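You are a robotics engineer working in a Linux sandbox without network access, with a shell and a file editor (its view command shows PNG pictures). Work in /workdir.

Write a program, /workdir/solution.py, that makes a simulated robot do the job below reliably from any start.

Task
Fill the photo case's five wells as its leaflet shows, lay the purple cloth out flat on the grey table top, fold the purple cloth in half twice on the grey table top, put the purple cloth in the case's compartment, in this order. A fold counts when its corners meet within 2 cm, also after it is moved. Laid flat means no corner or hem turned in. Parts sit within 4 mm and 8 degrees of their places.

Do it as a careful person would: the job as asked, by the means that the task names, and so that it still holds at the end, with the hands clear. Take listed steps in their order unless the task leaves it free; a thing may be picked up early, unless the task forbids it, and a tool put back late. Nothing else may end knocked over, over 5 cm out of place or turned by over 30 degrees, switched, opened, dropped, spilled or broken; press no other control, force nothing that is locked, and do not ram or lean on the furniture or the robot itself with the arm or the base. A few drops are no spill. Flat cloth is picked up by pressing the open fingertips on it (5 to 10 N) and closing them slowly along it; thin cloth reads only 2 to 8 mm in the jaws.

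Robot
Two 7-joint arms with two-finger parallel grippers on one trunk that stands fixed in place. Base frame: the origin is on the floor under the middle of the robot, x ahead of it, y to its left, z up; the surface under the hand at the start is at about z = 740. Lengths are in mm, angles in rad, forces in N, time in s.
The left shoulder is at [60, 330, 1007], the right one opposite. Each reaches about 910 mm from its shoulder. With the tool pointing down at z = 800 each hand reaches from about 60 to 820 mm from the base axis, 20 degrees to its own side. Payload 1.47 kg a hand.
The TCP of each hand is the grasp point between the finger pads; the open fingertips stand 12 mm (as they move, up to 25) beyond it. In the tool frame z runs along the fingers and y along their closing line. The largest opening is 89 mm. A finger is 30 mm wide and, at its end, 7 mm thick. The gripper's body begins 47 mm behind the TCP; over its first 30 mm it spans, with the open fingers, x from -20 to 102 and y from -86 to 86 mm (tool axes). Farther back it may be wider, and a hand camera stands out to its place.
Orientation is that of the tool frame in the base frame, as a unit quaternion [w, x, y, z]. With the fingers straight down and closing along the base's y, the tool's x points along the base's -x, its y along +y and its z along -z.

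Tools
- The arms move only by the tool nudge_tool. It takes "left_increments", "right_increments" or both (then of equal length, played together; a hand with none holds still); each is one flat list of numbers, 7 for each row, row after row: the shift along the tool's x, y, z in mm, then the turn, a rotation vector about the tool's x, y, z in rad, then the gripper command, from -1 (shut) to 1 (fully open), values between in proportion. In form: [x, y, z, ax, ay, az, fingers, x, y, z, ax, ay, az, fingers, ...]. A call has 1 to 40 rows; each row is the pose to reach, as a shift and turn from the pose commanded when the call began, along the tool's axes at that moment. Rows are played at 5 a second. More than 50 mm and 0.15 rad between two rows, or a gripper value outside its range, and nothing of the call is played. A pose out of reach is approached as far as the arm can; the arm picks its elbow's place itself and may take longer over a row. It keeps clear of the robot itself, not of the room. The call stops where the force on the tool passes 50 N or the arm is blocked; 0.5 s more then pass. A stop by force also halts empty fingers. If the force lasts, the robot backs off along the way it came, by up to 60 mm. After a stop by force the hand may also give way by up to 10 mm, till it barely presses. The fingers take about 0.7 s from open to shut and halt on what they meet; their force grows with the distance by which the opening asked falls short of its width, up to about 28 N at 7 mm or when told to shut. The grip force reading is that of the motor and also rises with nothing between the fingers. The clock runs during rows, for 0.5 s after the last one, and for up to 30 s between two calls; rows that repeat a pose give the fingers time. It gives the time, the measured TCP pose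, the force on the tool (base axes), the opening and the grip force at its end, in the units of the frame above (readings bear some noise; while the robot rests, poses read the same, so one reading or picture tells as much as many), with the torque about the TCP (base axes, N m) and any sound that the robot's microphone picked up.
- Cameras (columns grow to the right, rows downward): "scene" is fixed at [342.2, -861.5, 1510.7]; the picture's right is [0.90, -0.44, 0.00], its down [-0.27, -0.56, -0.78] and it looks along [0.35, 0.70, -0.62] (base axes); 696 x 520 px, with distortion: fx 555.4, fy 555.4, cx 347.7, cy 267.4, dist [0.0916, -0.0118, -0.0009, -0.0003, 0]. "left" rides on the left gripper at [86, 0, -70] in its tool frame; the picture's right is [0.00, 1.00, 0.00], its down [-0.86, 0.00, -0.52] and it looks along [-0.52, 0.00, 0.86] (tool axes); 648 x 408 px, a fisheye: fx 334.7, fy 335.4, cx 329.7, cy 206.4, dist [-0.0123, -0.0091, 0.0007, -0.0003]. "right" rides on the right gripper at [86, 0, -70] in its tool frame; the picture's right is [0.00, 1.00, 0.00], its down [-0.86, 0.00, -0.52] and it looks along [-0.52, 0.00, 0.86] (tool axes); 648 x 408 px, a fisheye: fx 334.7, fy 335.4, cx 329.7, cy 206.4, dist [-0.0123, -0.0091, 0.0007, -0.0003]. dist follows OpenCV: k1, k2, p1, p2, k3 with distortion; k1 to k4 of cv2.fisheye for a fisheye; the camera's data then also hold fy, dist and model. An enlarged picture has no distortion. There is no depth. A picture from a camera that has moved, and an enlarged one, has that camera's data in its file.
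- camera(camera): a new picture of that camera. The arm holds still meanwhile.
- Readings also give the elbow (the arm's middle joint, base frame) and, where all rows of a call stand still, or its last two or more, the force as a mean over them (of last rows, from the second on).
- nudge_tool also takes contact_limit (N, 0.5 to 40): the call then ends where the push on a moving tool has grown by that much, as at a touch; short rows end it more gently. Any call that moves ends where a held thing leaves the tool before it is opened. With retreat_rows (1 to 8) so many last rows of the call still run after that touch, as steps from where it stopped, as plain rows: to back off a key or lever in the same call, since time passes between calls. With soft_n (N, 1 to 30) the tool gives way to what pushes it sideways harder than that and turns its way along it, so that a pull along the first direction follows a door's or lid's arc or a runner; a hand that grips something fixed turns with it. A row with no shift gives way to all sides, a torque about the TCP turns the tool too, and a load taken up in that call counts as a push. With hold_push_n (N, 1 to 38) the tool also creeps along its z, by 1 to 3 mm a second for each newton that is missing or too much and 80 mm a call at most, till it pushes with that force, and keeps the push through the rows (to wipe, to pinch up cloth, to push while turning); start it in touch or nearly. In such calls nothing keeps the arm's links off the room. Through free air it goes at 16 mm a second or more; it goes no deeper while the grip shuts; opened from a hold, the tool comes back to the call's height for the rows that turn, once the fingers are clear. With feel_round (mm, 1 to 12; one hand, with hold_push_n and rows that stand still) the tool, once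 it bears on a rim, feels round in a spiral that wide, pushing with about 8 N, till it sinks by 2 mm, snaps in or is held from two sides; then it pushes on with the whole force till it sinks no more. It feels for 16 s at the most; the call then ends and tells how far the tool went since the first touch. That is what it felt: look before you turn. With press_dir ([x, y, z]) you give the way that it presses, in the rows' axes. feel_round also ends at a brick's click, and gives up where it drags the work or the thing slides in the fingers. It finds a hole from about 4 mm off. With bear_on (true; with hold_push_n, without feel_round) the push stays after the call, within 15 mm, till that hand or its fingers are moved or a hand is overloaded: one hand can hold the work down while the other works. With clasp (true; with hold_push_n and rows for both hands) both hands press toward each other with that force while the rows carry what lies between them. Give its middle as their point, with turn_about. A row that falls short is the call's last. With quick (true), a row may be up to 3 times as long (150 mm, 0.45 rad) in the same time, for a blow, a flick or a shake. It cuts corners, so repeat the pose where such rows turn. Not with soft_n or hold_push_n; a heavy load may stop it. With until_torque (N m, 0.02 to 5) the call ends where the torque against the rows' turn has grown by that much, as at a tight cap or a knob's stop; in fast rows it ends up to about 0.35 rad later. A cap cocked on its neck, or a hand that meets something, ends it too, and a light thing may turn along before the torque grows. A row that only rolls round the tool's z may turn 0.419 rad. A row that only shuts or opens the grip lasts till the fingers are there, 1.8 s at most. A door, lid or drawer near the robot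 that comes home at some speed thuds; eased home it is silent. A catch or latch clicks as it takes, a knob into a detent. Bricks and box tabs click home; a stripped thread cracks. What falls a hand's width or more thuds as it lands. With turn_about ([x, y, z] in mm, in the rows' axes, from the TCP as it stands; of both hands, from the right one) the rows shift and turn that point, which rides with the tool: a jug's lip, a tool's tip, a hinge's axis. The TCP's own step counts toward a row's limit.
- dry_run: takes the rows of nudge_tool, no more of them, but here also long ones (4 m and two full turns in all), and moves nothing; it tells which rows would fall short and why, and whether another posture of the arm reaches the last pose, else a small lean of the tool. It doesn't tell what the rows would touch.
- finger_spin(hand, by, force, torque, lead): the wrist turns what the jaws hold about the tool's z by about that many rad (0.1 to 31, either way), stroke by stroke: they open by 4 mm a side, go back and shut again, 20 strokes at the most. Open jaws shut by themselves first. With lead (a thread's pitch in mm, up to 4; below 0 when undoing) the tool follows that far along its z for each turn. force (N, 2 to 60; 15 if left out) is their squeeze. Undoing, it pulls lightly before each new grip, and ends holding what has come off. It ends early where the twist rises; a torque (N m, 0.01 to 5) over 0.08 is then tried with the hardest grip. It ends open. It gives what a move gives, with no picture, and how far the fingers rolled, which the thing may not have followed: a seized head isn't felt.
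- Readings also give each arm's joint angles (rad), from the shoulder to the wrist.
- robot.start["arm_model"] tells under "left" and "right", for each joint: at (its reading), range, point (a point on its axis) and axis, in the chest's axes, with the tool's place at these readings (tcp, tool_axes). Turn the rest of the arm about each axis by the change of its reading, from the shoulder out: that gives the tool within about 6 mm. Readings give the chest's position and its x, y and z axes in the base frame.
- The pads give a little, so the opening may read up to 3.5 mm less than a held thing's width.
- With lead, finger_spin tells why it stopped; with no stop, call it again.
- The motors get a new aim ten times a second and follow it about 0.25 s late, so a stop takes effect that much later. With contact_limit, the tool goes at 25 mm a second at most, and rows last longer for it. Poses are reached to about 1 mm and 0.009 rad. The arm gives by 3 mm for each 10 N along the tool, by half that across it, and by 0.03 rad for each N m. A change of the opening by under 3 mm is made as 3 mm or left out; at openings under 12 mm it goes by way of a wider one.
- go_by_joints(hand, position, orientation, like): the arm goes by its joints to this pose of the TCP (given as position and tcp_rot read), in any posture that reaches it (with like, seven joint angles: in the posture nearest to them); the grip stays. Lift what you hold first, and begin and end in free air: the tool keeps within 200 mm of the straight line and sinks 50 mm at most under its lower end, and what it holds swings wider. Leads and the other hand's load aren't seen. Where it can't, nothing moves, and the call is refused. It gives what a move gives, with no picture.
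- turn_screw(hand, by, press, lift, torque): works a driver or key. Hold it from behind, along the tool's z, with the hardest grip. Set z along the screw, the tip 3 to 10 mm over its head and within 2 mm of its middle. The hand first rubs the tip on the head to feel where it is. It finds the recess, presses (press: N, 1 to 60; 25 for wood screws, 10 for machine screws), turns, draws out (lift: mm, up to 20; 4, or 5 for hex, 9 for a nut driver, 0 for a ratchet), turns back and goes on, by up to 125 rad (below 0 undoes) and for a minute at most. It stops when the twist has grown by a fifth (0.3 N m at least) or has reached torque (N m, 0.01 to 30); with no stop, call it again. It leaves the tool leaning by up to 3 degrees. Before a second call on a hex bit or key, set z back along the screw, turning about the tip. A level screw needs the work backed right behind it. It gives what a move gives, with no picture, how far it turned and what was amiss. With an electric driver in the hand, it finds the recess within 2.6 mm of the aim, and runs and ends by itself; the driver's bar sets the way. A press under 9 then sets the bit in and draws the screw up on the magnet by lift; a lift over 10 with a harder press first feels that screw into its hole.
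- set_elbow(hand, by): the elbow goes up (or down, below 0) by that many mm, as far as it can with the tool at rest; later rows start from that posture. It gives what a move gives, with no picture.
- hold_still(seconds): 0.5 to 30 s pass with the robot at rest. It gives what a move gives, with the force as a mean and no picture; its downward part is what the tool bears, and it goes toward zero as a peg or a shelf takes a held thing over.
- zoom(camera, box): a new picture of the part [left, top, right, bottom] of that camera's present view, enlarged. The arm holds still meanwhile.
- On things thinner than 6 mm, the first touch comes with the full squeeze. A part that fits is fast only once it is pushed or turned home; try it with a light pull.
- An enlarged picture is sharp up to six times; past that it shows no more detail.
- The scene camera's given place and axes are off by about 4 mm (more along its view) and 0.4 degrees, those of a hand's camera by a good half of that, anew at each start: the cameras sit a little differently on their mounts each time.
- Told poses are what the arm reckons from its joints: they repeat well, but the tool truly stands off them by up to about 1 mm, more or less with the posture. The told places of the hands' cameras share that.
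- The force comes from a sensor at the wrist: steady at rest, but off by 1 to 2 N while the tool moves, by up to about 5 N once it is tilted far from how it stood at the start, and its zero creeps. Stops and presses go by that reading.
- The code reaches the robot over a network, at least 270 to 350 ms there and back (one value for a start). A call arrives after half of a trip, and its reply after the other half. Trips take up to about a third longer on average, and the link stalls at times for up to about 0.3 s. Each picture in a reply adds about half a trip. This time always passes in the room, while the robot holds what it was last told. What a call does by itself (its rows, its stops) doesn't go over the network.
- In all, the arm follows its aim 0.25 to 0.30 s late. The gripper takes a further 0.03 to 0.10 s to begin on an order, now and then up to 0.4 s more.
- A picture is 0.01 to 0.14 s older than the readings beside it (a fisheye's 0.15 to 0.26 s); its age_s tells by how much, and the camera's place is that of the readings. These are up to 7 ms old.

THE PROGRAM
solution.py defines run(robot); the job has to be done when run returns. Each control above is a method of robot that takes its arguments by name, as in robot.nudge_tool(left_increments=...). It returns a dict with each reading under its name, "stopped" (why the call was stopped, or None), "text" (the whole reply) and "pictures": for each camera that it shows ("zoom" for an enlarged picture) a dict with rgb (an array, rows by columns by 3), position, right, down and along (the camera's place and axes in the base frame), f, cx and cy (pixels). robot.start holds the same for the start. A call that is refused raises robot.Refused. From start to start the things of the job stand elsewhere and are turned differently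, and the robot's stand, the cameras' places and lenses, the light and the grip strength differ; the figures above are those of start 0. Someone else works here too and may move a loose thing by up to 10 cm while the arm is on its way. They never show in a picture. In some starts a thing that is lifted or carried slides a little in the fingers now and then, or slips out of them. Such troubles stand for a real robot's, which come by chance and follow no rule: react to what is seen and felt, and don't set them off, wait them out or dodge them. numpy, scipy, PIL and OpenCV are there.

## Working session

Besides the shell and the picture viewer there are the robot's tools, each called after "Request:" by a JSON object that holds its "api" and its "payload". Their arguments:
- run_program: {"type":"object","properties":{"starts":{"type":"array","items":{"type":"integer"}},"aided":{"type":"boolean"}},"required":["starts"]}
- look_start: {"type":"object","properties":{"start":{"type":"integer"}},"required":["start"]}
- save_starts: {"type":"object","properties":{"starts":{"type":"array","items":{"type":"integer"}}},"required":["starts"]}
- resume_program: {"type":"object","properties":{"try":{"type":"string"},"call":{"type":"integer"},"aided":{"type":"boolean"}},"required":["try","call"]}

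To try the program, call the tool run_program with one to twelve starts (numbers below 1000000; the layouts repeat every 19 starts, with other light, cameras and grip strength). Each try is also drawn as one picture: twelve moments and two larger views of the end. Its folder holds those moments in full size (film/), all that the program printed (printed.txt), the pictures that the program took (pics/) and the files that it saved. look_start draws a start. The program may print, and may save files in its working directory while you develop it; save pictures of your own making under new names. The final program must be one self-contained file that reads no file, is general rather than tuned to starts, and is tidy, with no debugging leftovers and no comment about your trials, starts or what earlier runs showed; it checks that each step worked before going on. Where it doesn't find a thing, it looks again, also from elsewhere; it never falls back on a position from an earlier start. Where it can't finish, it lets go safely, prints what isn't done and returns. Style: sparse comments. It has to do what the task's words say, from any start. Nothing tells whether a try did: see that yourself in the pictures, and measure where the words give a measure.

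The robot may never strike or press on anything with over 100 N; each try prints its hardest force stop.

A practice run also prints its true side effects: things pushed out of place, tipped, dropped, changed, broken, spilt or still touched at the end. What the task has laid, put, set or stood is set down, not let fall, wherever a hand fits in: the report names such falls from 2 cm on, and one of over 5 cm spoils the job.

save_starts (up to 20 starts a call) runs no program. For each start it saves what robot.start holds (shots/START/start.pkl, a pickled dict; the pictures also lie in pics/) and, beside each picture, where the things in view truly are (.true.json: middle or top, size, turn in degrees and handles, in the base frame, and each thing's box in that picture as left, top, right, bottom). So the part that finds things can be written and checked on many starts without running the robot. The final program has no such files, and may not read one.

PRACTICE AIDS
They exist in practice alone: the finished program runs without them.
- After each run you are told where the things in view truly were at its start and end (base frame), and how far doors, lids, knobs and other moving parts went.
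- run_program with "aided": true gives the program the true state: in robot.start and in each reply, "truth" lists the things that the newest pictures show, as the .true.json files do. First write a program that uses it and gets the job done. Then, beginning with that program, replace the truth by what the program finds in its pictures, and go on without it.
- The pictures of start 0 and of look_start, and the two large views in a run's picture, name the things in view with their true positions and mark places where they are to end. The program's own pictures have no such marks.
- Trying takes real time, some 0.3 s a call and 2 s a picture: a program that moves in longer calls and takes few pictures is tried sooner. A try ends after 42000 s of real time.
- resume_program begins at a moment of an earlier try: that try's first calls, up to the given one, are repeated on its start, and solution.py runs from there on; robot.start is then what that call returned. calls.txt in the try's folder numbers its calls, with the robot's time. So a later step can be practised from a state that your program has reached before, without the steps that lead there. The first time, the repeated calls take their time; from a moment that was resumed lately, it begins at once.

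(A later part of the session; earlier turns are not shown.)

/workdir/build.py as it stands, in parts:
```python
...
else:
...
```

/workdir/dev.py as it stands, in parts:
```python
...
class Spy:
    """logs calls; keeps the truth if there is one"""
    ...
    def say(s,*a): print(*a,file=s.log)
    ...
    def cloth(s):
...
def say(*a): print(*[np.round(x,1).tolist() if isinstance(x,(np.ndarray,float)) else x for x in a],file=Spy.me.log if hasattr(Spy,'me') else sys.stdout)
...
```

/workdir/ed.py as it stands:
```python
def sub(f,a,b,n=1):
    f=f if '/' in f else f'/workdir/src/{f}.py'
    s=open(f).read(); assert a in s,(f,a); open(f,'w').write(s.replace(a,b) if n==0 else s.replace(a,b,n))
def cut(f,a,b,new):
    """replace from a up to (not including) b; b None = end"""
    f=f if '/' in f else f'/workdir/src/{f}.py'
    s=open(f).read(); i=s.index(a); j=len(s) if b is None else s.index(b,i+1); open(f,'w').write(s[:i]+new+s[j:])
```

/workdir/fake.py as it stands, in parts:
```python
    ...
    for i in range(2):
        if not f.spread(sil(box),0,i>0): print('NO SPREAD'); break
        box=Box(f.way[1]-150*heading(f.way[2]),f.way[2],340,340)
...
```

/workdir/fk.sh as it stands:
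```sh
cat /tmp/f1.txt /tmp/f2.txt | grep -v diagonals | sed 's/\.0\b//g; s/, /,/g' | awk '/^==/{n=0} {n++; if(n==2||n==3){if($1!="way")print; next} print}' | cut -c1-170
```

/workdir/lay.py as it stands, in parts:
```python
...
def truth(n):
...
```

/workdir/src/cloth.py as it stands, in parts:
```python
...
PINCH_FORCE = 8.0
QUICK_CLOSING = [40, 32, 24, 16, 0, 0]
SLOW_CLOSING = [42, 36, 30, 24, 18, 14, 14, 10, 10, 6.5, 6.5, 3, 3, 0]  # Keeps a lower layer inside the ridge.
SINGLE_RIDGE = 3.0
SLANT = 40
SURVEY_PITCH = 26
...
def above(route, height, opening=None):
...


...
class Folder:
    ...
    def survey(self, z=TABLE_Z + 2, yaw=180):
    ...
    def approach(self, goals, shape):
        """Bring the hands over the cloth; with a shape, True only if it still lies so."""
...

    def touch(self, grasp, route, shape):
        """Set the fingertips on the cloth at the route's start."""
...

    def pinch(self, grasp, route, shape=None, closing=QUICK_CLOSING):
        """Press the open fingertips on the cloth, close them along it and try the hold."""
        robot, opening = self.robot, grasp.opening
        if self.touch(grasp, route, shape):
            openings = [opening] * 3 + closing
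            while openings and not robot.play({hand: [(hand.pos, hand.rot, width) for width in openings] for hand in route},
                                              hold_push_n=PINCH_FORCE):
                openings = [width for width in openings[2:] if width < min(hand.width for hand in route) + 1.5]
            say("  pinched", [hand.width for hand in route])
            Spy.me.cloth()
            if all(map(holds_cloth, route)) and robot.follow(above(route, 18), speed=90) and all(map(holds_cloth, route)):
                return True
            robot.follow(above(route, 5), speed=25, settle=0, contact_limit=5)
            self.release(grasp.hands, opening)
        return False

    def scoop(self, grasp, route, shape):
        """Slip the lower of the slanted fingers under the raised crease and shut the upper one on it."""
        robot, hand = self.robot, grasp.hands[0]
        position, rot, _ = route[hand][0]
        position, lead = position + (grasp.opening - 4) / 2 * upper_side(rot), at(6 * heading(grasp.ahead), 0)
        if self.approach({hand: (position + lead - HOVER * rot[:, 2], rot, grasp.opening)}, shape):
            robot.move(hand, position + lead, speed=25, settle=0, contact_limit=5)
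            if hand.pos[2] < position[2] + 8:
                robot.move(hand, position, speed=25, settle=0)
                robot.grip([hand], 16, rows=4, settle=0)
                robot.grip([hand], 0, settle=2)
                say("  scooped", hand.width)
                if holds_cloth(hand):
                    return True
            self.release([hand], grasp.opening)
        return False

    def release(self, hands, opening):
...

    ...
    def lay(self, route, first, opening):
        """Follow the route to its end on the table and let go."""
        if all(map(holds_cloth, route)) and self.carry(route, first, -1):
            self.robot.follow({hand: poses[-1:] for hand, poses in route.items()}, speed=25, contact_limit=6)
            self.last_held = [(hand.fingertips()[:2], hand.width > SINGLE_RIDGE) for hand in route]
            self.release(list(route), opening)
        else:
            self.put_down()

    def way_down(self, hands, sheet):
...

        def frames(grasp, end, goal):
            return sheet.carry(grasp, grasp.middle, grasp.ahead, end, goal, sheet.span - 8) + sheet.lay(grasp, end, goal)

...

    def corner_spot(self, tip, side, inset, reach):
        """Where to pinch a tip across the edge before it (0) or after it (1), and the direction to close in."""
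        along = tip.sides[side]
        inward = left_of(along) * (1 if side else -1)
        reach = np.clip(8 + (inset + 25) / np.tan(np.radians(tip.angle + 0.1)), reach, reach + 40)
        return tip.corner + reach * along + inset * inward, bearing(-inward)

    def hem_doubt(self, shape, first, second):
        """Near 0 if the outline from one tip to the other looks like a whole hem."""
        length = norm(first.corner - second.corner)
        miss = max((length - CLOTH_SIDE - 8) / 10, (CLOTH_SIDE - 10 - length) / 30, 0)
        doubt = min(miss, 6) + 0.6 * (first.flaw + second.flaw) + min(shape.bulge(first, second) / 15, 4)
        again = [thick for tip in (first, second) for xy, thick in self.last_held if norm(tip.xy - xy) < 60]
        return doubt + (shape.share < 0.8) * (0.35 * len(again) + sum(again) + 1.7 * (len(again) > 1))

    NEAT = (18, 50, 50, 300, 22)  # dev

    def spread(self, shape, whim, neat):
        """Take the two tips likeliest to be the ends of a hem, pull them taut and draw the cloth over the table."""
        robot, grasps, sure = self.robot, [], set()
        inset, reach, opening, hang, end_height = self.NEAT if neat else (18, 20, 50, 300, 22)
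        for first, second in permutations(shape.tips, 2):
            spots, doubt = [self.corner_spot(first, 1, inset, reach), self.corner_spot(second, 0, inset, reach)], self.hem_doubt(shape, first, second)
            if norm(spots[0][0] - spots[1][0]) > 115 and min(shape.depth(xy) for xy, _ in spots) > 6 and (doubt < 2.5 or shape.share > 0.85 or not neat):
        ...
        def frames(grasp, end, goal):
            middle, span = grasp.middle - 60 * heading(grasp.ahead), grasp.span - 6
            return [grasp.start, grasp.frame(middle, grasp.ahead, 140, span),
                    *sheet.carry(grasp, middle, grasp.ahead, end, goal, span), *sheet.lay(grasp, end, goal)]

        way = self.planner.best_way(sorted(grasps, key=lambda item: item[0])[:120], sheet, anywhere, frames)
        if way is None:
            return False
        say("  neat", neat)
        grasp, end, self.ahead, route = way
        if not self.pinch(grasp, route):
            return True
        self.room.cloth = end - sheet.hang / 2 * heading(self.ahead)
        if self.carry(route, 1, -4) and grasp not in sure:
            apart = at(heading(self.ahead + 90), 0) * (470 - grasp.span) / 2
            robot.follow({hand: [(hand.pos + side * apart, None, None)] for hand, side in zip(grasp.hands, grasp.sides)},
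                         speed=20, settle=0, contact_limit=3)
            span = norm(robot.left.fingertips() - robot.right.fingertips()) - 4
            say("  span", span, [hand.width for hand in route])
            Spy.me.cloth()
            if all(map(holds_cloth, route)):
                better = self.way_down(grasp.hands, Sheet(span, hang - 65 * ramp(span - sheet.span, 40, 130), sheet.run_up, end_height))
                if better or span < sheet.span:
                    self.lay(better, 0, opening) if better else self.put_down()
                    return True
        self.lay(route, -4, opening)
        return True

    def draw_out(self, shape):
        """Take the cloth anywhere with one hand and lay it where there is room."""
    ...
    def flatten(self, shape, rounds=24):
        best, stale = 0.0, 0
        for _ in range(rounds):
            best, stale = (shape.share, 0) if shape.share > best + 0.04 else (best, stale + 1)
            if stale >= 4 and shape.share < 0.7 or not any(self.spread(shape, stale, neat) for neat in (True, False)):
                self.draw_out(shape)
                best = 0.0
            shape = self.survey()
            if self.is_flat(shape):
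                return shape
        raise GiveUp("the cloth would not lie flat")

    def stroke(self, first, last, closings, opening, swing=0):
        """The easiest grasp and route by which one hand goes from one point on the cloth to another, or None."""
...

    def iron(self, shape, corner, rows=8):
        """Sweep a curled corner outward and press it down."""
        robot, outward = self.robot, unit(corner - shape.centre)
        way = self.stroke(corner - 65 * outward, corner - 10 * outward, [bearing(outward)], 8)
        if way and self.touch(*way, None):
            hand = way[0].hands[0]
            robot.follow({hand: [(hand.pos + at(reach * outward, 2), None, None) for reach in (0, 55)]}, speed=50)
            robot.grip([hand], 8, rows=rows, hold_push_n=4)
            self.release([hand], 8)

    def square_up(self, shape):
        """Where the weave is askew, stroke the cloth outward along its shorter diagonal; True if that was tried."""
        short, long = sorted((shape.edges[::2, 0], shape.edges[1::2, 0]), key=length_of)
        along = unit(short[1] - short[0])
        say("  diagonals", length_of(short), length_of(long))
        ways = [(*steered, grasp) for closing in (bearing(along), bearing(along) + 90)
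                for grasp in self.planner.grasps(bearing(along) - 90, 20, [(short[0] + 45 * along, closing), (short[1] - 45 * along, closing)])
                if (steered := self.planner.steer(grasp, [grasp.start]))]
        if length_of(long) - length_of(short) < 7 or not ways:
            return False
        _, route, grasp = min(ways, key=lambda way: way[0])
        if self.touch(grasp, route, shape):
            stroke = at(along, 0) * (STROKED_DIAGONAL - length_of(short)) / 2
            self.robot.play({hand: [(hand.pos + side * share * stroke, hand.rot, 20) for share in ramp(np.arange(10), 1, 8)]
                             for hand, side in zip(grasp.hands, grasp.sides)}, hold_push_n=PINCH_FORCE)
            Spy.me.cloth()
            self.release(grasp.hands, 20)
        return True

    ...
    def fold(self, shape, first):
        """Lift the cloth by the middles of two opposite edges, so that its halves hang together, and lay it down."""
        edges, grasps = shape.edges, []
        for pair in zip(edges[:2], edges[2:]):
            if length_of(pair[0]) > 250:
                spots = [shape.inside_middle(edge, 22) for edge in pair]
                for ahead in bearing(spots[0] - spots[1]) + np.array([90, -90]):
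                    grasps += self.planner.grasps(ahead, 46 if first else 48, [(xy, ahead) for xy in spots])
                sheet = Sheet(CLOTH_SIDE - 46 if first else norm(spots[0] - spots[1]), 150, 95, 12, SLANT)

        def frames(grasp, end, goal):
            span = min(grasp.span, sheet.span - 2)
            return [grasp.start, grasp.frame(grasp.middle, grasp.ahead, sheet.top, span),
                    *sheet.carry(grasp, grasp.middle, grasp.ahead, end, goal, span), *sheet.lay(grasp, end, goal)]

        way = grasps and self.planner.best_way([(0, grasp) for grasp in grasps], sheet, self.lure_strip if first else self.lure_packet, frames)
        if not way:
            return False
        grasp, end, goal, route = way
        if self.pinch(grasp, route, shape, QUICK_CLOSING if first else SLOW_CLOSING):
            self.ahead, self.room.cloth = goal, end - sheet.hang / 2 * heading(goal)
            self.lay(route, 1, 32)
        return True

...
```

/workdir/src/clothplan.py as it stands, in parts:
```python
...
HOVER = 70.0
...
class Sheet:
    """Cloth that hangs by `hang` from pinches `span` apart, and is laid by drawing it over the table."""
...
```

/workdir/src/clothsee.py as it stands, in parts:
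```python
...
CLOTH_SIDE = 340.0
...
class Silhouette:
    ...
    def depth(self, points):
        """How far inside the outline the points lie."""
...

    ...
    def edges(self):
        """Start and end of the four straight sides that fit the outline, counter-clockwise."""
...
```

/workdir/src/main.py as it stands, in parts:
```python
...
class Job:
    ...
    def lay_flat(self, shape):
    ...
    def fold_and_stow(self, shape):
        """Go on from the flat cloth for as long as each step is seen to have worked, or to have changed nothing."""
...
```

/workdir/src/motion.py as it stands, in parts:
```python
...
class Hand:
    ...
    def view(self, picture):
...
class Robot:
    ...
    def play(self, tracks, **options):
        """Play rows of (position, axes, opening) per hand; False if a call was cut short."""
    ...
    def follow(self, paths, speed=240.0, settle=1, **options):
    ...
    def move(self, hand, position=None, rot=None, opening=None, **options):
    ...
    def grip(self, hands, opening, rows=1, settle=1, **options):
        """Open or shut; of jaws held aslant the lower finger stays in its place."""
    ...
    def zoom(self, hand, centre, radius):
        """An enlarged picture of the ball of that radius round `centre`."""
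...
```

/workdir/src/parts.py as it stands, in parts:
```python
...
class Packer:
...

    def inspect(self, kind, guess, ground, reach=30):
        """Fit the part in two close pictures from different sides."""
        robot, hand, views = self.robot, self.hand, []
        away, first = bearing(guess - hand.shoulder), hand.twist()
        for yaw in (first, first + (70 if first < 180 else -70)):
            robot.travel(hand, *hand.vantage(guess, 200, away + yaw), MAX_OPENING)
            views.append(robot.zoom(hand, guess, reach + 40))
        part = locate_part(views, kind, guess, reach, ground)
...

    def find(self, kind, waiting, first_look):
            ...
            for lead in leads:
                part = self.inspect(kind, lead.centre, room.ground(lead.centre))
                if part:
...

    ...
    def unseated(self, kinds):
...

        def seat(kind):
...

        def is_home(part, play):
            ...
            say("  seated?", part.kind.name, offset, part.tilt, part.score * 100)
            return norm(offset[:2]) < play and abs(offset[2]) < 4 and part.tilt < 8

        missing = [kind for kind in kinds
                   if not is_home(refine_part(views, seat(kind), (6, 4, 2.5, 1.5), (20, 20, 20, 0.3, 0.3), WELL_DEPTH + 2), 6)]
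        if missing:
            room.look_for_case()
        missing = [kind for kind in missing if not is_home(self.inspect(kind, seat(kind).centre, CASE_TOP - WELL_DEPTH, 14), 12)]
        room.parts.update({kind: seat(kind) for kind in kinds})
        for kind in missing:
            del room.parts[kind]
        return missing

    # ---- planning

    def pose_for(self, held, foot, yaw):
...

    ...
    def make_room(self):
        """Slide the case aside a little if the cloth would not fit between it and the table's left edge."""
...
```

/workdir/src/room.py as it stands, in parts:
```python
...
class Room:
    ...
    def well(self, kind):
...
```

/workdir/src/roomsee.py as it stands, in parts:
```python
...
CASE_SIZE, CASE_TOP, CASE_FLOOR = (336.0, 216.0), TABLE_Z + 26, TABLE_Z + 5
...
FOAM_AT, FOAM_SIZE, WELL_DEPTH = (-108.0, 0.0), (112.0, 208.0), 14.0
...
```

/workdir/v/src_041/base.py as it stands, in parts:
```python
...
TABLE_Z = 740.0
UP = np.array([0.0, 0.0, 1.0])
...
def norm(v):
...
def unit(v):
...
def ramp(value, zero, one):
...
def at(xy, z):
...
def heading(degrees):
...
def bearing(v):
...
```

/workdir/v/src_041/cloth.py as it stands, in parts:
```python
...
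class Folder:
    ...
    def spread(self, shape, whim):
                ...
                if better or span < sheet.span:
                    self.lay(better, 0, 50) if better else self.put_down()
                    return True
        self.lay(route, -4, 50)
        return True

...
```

```bash
cd /workdir && cat > v/p20.py <<'E'
from ed import *
sub('parts','''    def inspect(self, kind, guess, ground, reach=30):
        """Fit the part in two close pictures from different sides."""
        robot, hand, views = self.robot, self.hand, []
''','''    def inspect(self, kind, guess, reach=30):
        """Fit the part in two close pictures from different sides."""
        robot, hand, views = self.robot, self.hand, []
        ground = CASE_TOP - WELL_DEPTH if norm(guess[:2] - self.room.well(kind)) < 15 else self.room.ground(guess)
''')
sub('parts','self.inspect(kind, lead.centre, room.ground(lead.centre))','self.inspect(kind, lead.centre)')
sub('parts','abs(offset[2]) < 4 and part.tilt < 8','abs(offset[2]) < 4 and part.tilt < 2 * play')
cut('parts','        missing = [kind for kind in missing if not is_home(self.inspect','\n    # ---- planning','''        room.parts.update({kind: seat(kind) for kind in kinds})
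        return [kind for kind in missing if not is_home(self.inspect(kind, seat(kind).centre, 14), 10)]
''')
sub('parts','WELL_DEPTH + 2), 6)]','WELL_DEPTH + 2), 5)]')

sub('cloth','''QUICK_CLOSING = [40, 32, 24, 16, 0, 0]
SLOW_CLOSING = [42, 36, 30, 24, 18, 14, 14, 10, 10, 6.5, 6.5, 3, 3, 0]  # Keeps a lower layer inside the ridge.
SINGLE_RIDGE = 3.0
''','''THIN_RIDGE, THICK_RIDGE = 2.45, 3.0
''')
cut('cloth','    def pinch(self','    def scoop','''    def gather(self, hands, opening, last):
        """Press the open fingertips on the cloth and close them along it."""
        openings = [opening] * 3 + [*np.arange(opening - 8, max(last + 2, 14), -8), last, last]
        self.robot.play({hand: [(hand.pos, hand.rot, width) for width in openings] for hand in hands}, hold_push_n=PINCH_FORCE)

    def pinch(self, grasp, route, shape=None, double=False):
        """Pinch the cloth up and try the hold. Of two layers the lower one would slip out if the jaws shut while pressing."""
        robot, opening = self.robot, grasp.opening
        if self.touch(grasp, route, shape):
            self.gather(route, opening, self.TENT[0] if double else 0)
            if double:
                robot.play({hand: [(hand.pos + self.TENT[1] * UP, hand.rot, width) for width in (hand.opening,) * 3 + (0,) * 4] for hand in route})
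            say("  pinched", [hand.width for hand in route])
            Spy.me.cloth()
            if all(map(holds_cloth, route)) and robot.follow(above(route, 18), speed=90) and all(map(holds_cloth, route)):
                say("  lifted", [hand.width for hand in route])
                if not double or min(hand.width for hand in route) > THIN_RIDGE:
                    return True
            self.unpinch(grasp, route, double)
        return False

    TENT = (18, 11)  # dev

    def unpinch(self, grasp, route, smooth):
        self.robot.follow(above(route, 3), speed=25, settle=0, contact_limit=5)
        if smooth:
            self.robot.play({hand: [(hand.pos, hand.rot, width) for width in grasp.opening * ramp(np.arange(10), 3, 8)] for hand in route},
                            hold_push_n=PINCH_FORCE)
        self.release(grasp.hands, grasp.opening)

''')
sub('cloth','hand.width > SINGLE_RIDGE','hand.width > THICK_RIDGE')
cut('cloth','    NEAT = (18','        def frames','''    def spread(self, shape, whim, over):
        """Take the two tips likeliest to be the ends of a hem, pull them taut and draw the cloth over the table, if `over` on its other face."""
        robot, grasps, sure = self.robot, [], set()
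        for first, second in permutations(shape.tips, 2):
            spots, doubt = [self.corner_spot(first, 1), self.corner_spot(second, 0)], self.hem_doubt(shape, first, second)
            if norm(spots[0][0] - spots[1][0]) > 115 and min(shape.depth(xy) for xy, _ in spots) > 6:
                ways = self.planner.grasps(bearing(spots[1][0] - spots[0][0]) - 90 + 180 * over, 50,
                                           [(xy, closing + 180 * over) for xy, closing in spots])
                sure.update(ways if doubt < 0.8 and shape.share > 0.75 else [])
                cost = 2 * doubt + whim * self.chance.random()
                grasps += [(cost, grasp) for grasp in ways]
        sheet = Sheet(CLOTH_SIDE - 42, 300, 100, 18, SLANT if over else -SLANT)

''')
sub('cloth','grasp.middle - 60 * heading(grasp.ahead), grasp.span - 6','grasp.middle + (60 if over else -60) * heading(grasp.ahead), grasp.span - 6')
sub('cloth','say("  neat", neat)','say("  neat", "OVER" if over else "same")')
sub('cloth','Sheet(span, hang - 65 * ramp(span - sheet.span, 40, 130), sheet.run_up, end_height))','Sheet(span, sheet.hang - 65 * ramp(span - sheet.span, 40, 130), 100, 18, sheet.slant))')
sub('cloth','self.lay(better, 0, opening)','self.lay(better, 0, 50)')
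sub('cloth','self.lay(route, -4, opening)','self.lay(route, -4, 50)')
sub('cloth','def corner_spot(self, tip, side, inset, reach):','def corner_spot(self, tip, side, inset=18, reach=20):')
sub('cloth','''            if stale >= 4 and shape.share < 0.7 or not any(self.spread(shape, stale, neat) for neat in (True, False)):''','''            over = self.chance.random() < 0.6
            if stale >= 4 and shape.share < 0.7 or not (self.spread(shape, stale, over) or self.spread(shape, stale, not over)):''')
cut('cloth','    def iron(self','    def square_up','''    def iron(self, shape, corner):
        """Sweep a raised corner outward, then press on both sides of its bend."""
        robot, outward = self.robot, unit(corner - shape.centre)
        way = self.stroke(corner - 85 * outward, corner - 30 * outward, [bearing(outward)], 36)
        if way:
            (hand, (first, last)), = way[1].items()
            if self.approach({hand: (first[0] + 40 * UP, first[1], 36)}, None):
                robot.move(hand, first[0] + 3.5 * UP, speed=25, settle=0, contact_limit=4)
                robot.move(hand, last[0] + 3.5 * UP, last[1], speed=60, settle=0)
                robot.grip([hand], 36, rows=5, hold_push_n=6)
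                robot.move(hand, hand.pos + HOVER * UP, speed=120, settle=0)

''')
sub('cloth','self.pinch(grasp, route, shape, QUICK_CLOSING if first else SLOW_CLOSING)','self.pinch(grasp, route, shape, not first)')
E
PYTHONPATH=. python3 v/p20.py && cat > v/x_flip.py <<'E'

Spy.cap=70*60
def _work(self):
    x=Spy.me; f=self.folder; f.chance=np.random.default_rng(x.no)
    self.room.survey(); self.done=1; self.packer.make_room()
    s=f.survey()
    while 1:
        s=self.fold_and_stow(self.lay_flat(s))
        if self.done==5: say('SUCCESS')
        say('PHASE again'); f.draw_out(s); s=f.survey()
Job.work=_work
_survey0=Folder.survey
def _survey(self,z=TABLE_Z+2,yaw=180):
    s=_survey0(self,z,yaw); x=Spy.me; C=np.array(x.truth['purple cloth']['own_corners'])
    hand=self.robot.left if norm(self.robot.left.pos-s.view.tool[0])<1 else self.robot.right
    if z>TABLE_Z+3:
        done=[]
        for c in C:
            if all(norm(c-d)>60 for d in done): done.append(c); self.robot.zoom(hand,c,60)
    elif s.share>0.90 and yaw==180 and sys._getframe(1).f_code.co_name=='flatten':
        bad=[q for q in s.edges[:,0] if (c:=C[np.linalg.norm(C[:,:2]-q,axis=1).argmin()])[2]>745 or c[2]>742.5 and 12<norm(c[:2]-q)<45]
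        if bad:
            say('IRON',[q.round().tolist() for q in bad],s.depth(np.array(bad)))
            for q in bad: self.robot.zoom(hand,at(q,745),60)
            for q in bad: self.iron(s,q); x.cloth()
            s=_survey0(self,z,yaw)
    return s
Folder.survey=_survey
_pinch0=Folder.pinch
def _pinch(self,grasp,route,shape=None,double=False):
    if not double: self.trials=0; return _pinch0(self,grasp,route,shape)
    self.TENT=[(18,11),(24,11),(13,11),(18,16)][self.chance.integers(4)]; say('TENT',self.TENT)
    return _pinch0(self,grasp,route,shape,True)
Folder.pinch=_pinch
E
sed -i 's/f.spread(sil(box),0,i>0)/f.spread(sil(box),0,i>0)/' fake.py; python3 build.py dev v/x_flip.py && (python3 fake.py 0 5 7 > /tmp/f1.txt 2>&1 & python3 fake.py 12 14 17 > /tmp/f2.txt 2>&1; wait) && bash fk.sh | cut -c1-150; grep -n "approach(" src/cloth.py
```

```text
2170 lines
== layout 0 comp [ 617. -127.] 6
  neat same
  way 3.3 [('l',[427,402],435),('r',[350,114],255)] -15 -> [680,180] 345 [[0,0,0,0,2,8,8],[0,0,0,0,2,24,19]]
  neat OVER
  way 1.5 [('r',[497,75],-105),('l',[574,362],-105)] -195 -> [380,215] 165 [[0,0,0,0,2,20,40],[0,0,0,0,2,24,36]]
  way 4.8 [('l',[508,181],-195),('r',[387,213],-195)] -105 -> [560,80] 285 [[10,10,10,10,10,6,19,19],[20,20,20,20,20,23,24,40]]
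  stow 0 right -75 [[565,61,767],[621,-69,827],[626,-214,781]] [40,40,40,40,40,40,40,40,40,40,40]
  32.8s
== layout 5 comp [372. -53.] 100
  neat same
  way 6.5 [('l',[379,414],450),('r',[379,116],450)] 0 -> [680,265] 0 [[0,0,0,0,2,20,8],[0,0,0,0,2,21,21]]
  neat OVER
  way 1.5 [('r',[382,265],180),('l',[678,265],180)] 270 -> [425,130] 285 [[0,10,0,0,2,20,40],[0,10,10,10,2,20,40]]
  way 4.8 [('r',[423,137],-75),('l',[391,258],-75)] 15 -> [350,160] 285 [[0,0,0,0,10,20,20,19,30,40],[20,20,20,20,20,10,10,11,19,34]]
  stow 1.8 left -75 [[354,144,769],[361,1,826],[375,-133,788]] [32,40,40,40,40,40,40,40,40,36,35]
  41.2s
== layout 7 comp [485. -70.] 44
  neat same
  way 6.9 [('r',[366,119],180),('l',[664,119],180)] 90 -> [290,270] 180 [[0,0,0,10,20,32,32,21,30,40],[0,10,10,10,10,10,10,11,19,35]]
  neat OVER
  way 1.2 [('r',[440,122],-90),('l',[440,418],90)] 0 -> [455,180] 330 [[0,0,0,0,0,2,20,40],[0,0,0,0,0,2,20,40]]
  way 4.3 [('l',[449,184],-210),('r',[340,246],-210)] -120 -> [380,120] 300 [[20,20,10,10,10,10,11,19,34],[0,20,20,20,20,20,19,32,40]]
  stow 0.2 right -60 [[388,106,769],[431,-37,827],[546,-132,781]] [32,40,40,40,40,40,40,40,40,40,40]
  39.4s
== layout 12 comp [ 633. -222.] 3
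  neat same
  way 1.8 [('l',[513,359],405),('r',[301,147],225)] -45 -> [635,70] 330 [[0,0,0,0,2,8,8],[0,0,0,0,2,20,40]]
  neat OVER
  way 1.1 [('r',[431,16],-120),('l',[579,274],60)] -30 -> [575,115] 345 [[0,0,0,0,2,20,40],[0,0,0,0,2,20,30]]
  way 4 [('r',[568,117],-195),('l',[447,149],-15)] -105 -> [575,-15] 285 [[0,0,10,20,20,19,40,40],[10,10,10,10,10,11,19,35]]
  stow 0.1 right -75 [[579,-31,769],[644,-163,827],[638,-309,781]] [32,40,40,40,40,40,40,40,40,40,40]
  34.4s
== layout 14 comp [ 472. -239.] -1
  neat same
  way 1.9 [('l',[509,346],390),('r',[250,196],210)] -60 -> [530,10] 300 [[0,0,10,10,12,34,35],[0,0,10,10,12,20,40]]
  neat OVER
  way 1.5 [('r',[529,11],-60),('l',[381,269],-240)] -150 -> [335,85] 195 [[0,0,0,0,2,24,32],[0,0,0,0,2,24,34]]
  way 3.2 [('l',[342,87],15),('r',[463,119],-165)] -75 -> [425,-20] 285 [[10,10,10,10,11,24,34],[10,10,0,0,2,24,32]]
  stow 0.1 right -75 [[430,-39,767],[488,-175,827],[470,-326,781]] [40,40,40,40,40,40,40,40,40,40,40]
  38.7s
== layout 17 comp [612. -88.] 12
  neat same
  way 3.4 [('l',[294,365],105),('r',[371,77],-75)] 15 -> [620,185] 330 [[0,0,0,0,0,2,20,8],[0,0,0,0,0,2,20,40]]
  neat OVER
  way 1.1 [('r',[416,131],-120),('l',[564,389],-120)] -30 -> [500,190] 345 [[0,0,0,0,2,20,40],[0,0,0,0,2,20,40]]
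  way 4.5 [('l',[493,192],-195),('r',[372,224],-195)] -105 -> [500,110] 300 [[10,10,10,10,10,16,24,34],[20,20,20,20,20,11,19,40]]
  stow 0.2 right -60 [[510,94,767],[614,-18,828],[630,-173,781]] [40,40,40,40,40,40,40,40,40,40,40]
  35.2s
69:    def approach(self, goals, shape):
78:        if self.approach({hand: path[0] for hand, path in above(route, HOVER, grasp.opening).items()}, shape):
120:        if self.approach({hand: (position + lead - HOVER * rot[:, 2], rot, grasp.opening)}, shape):
300:            if self.approach({hand: (first[0] + 40 * UP, first[1], 36)}, None):
```

```bash
cd /workdir && sed -i 's/first\[0\] + 40 \* UP, first\[1\], 36/first[0] + HOVER * UP, first[1], 36/' src/cloth.py && python3 build.py dev v/x_flip.py
```

```text
2170 lines
```

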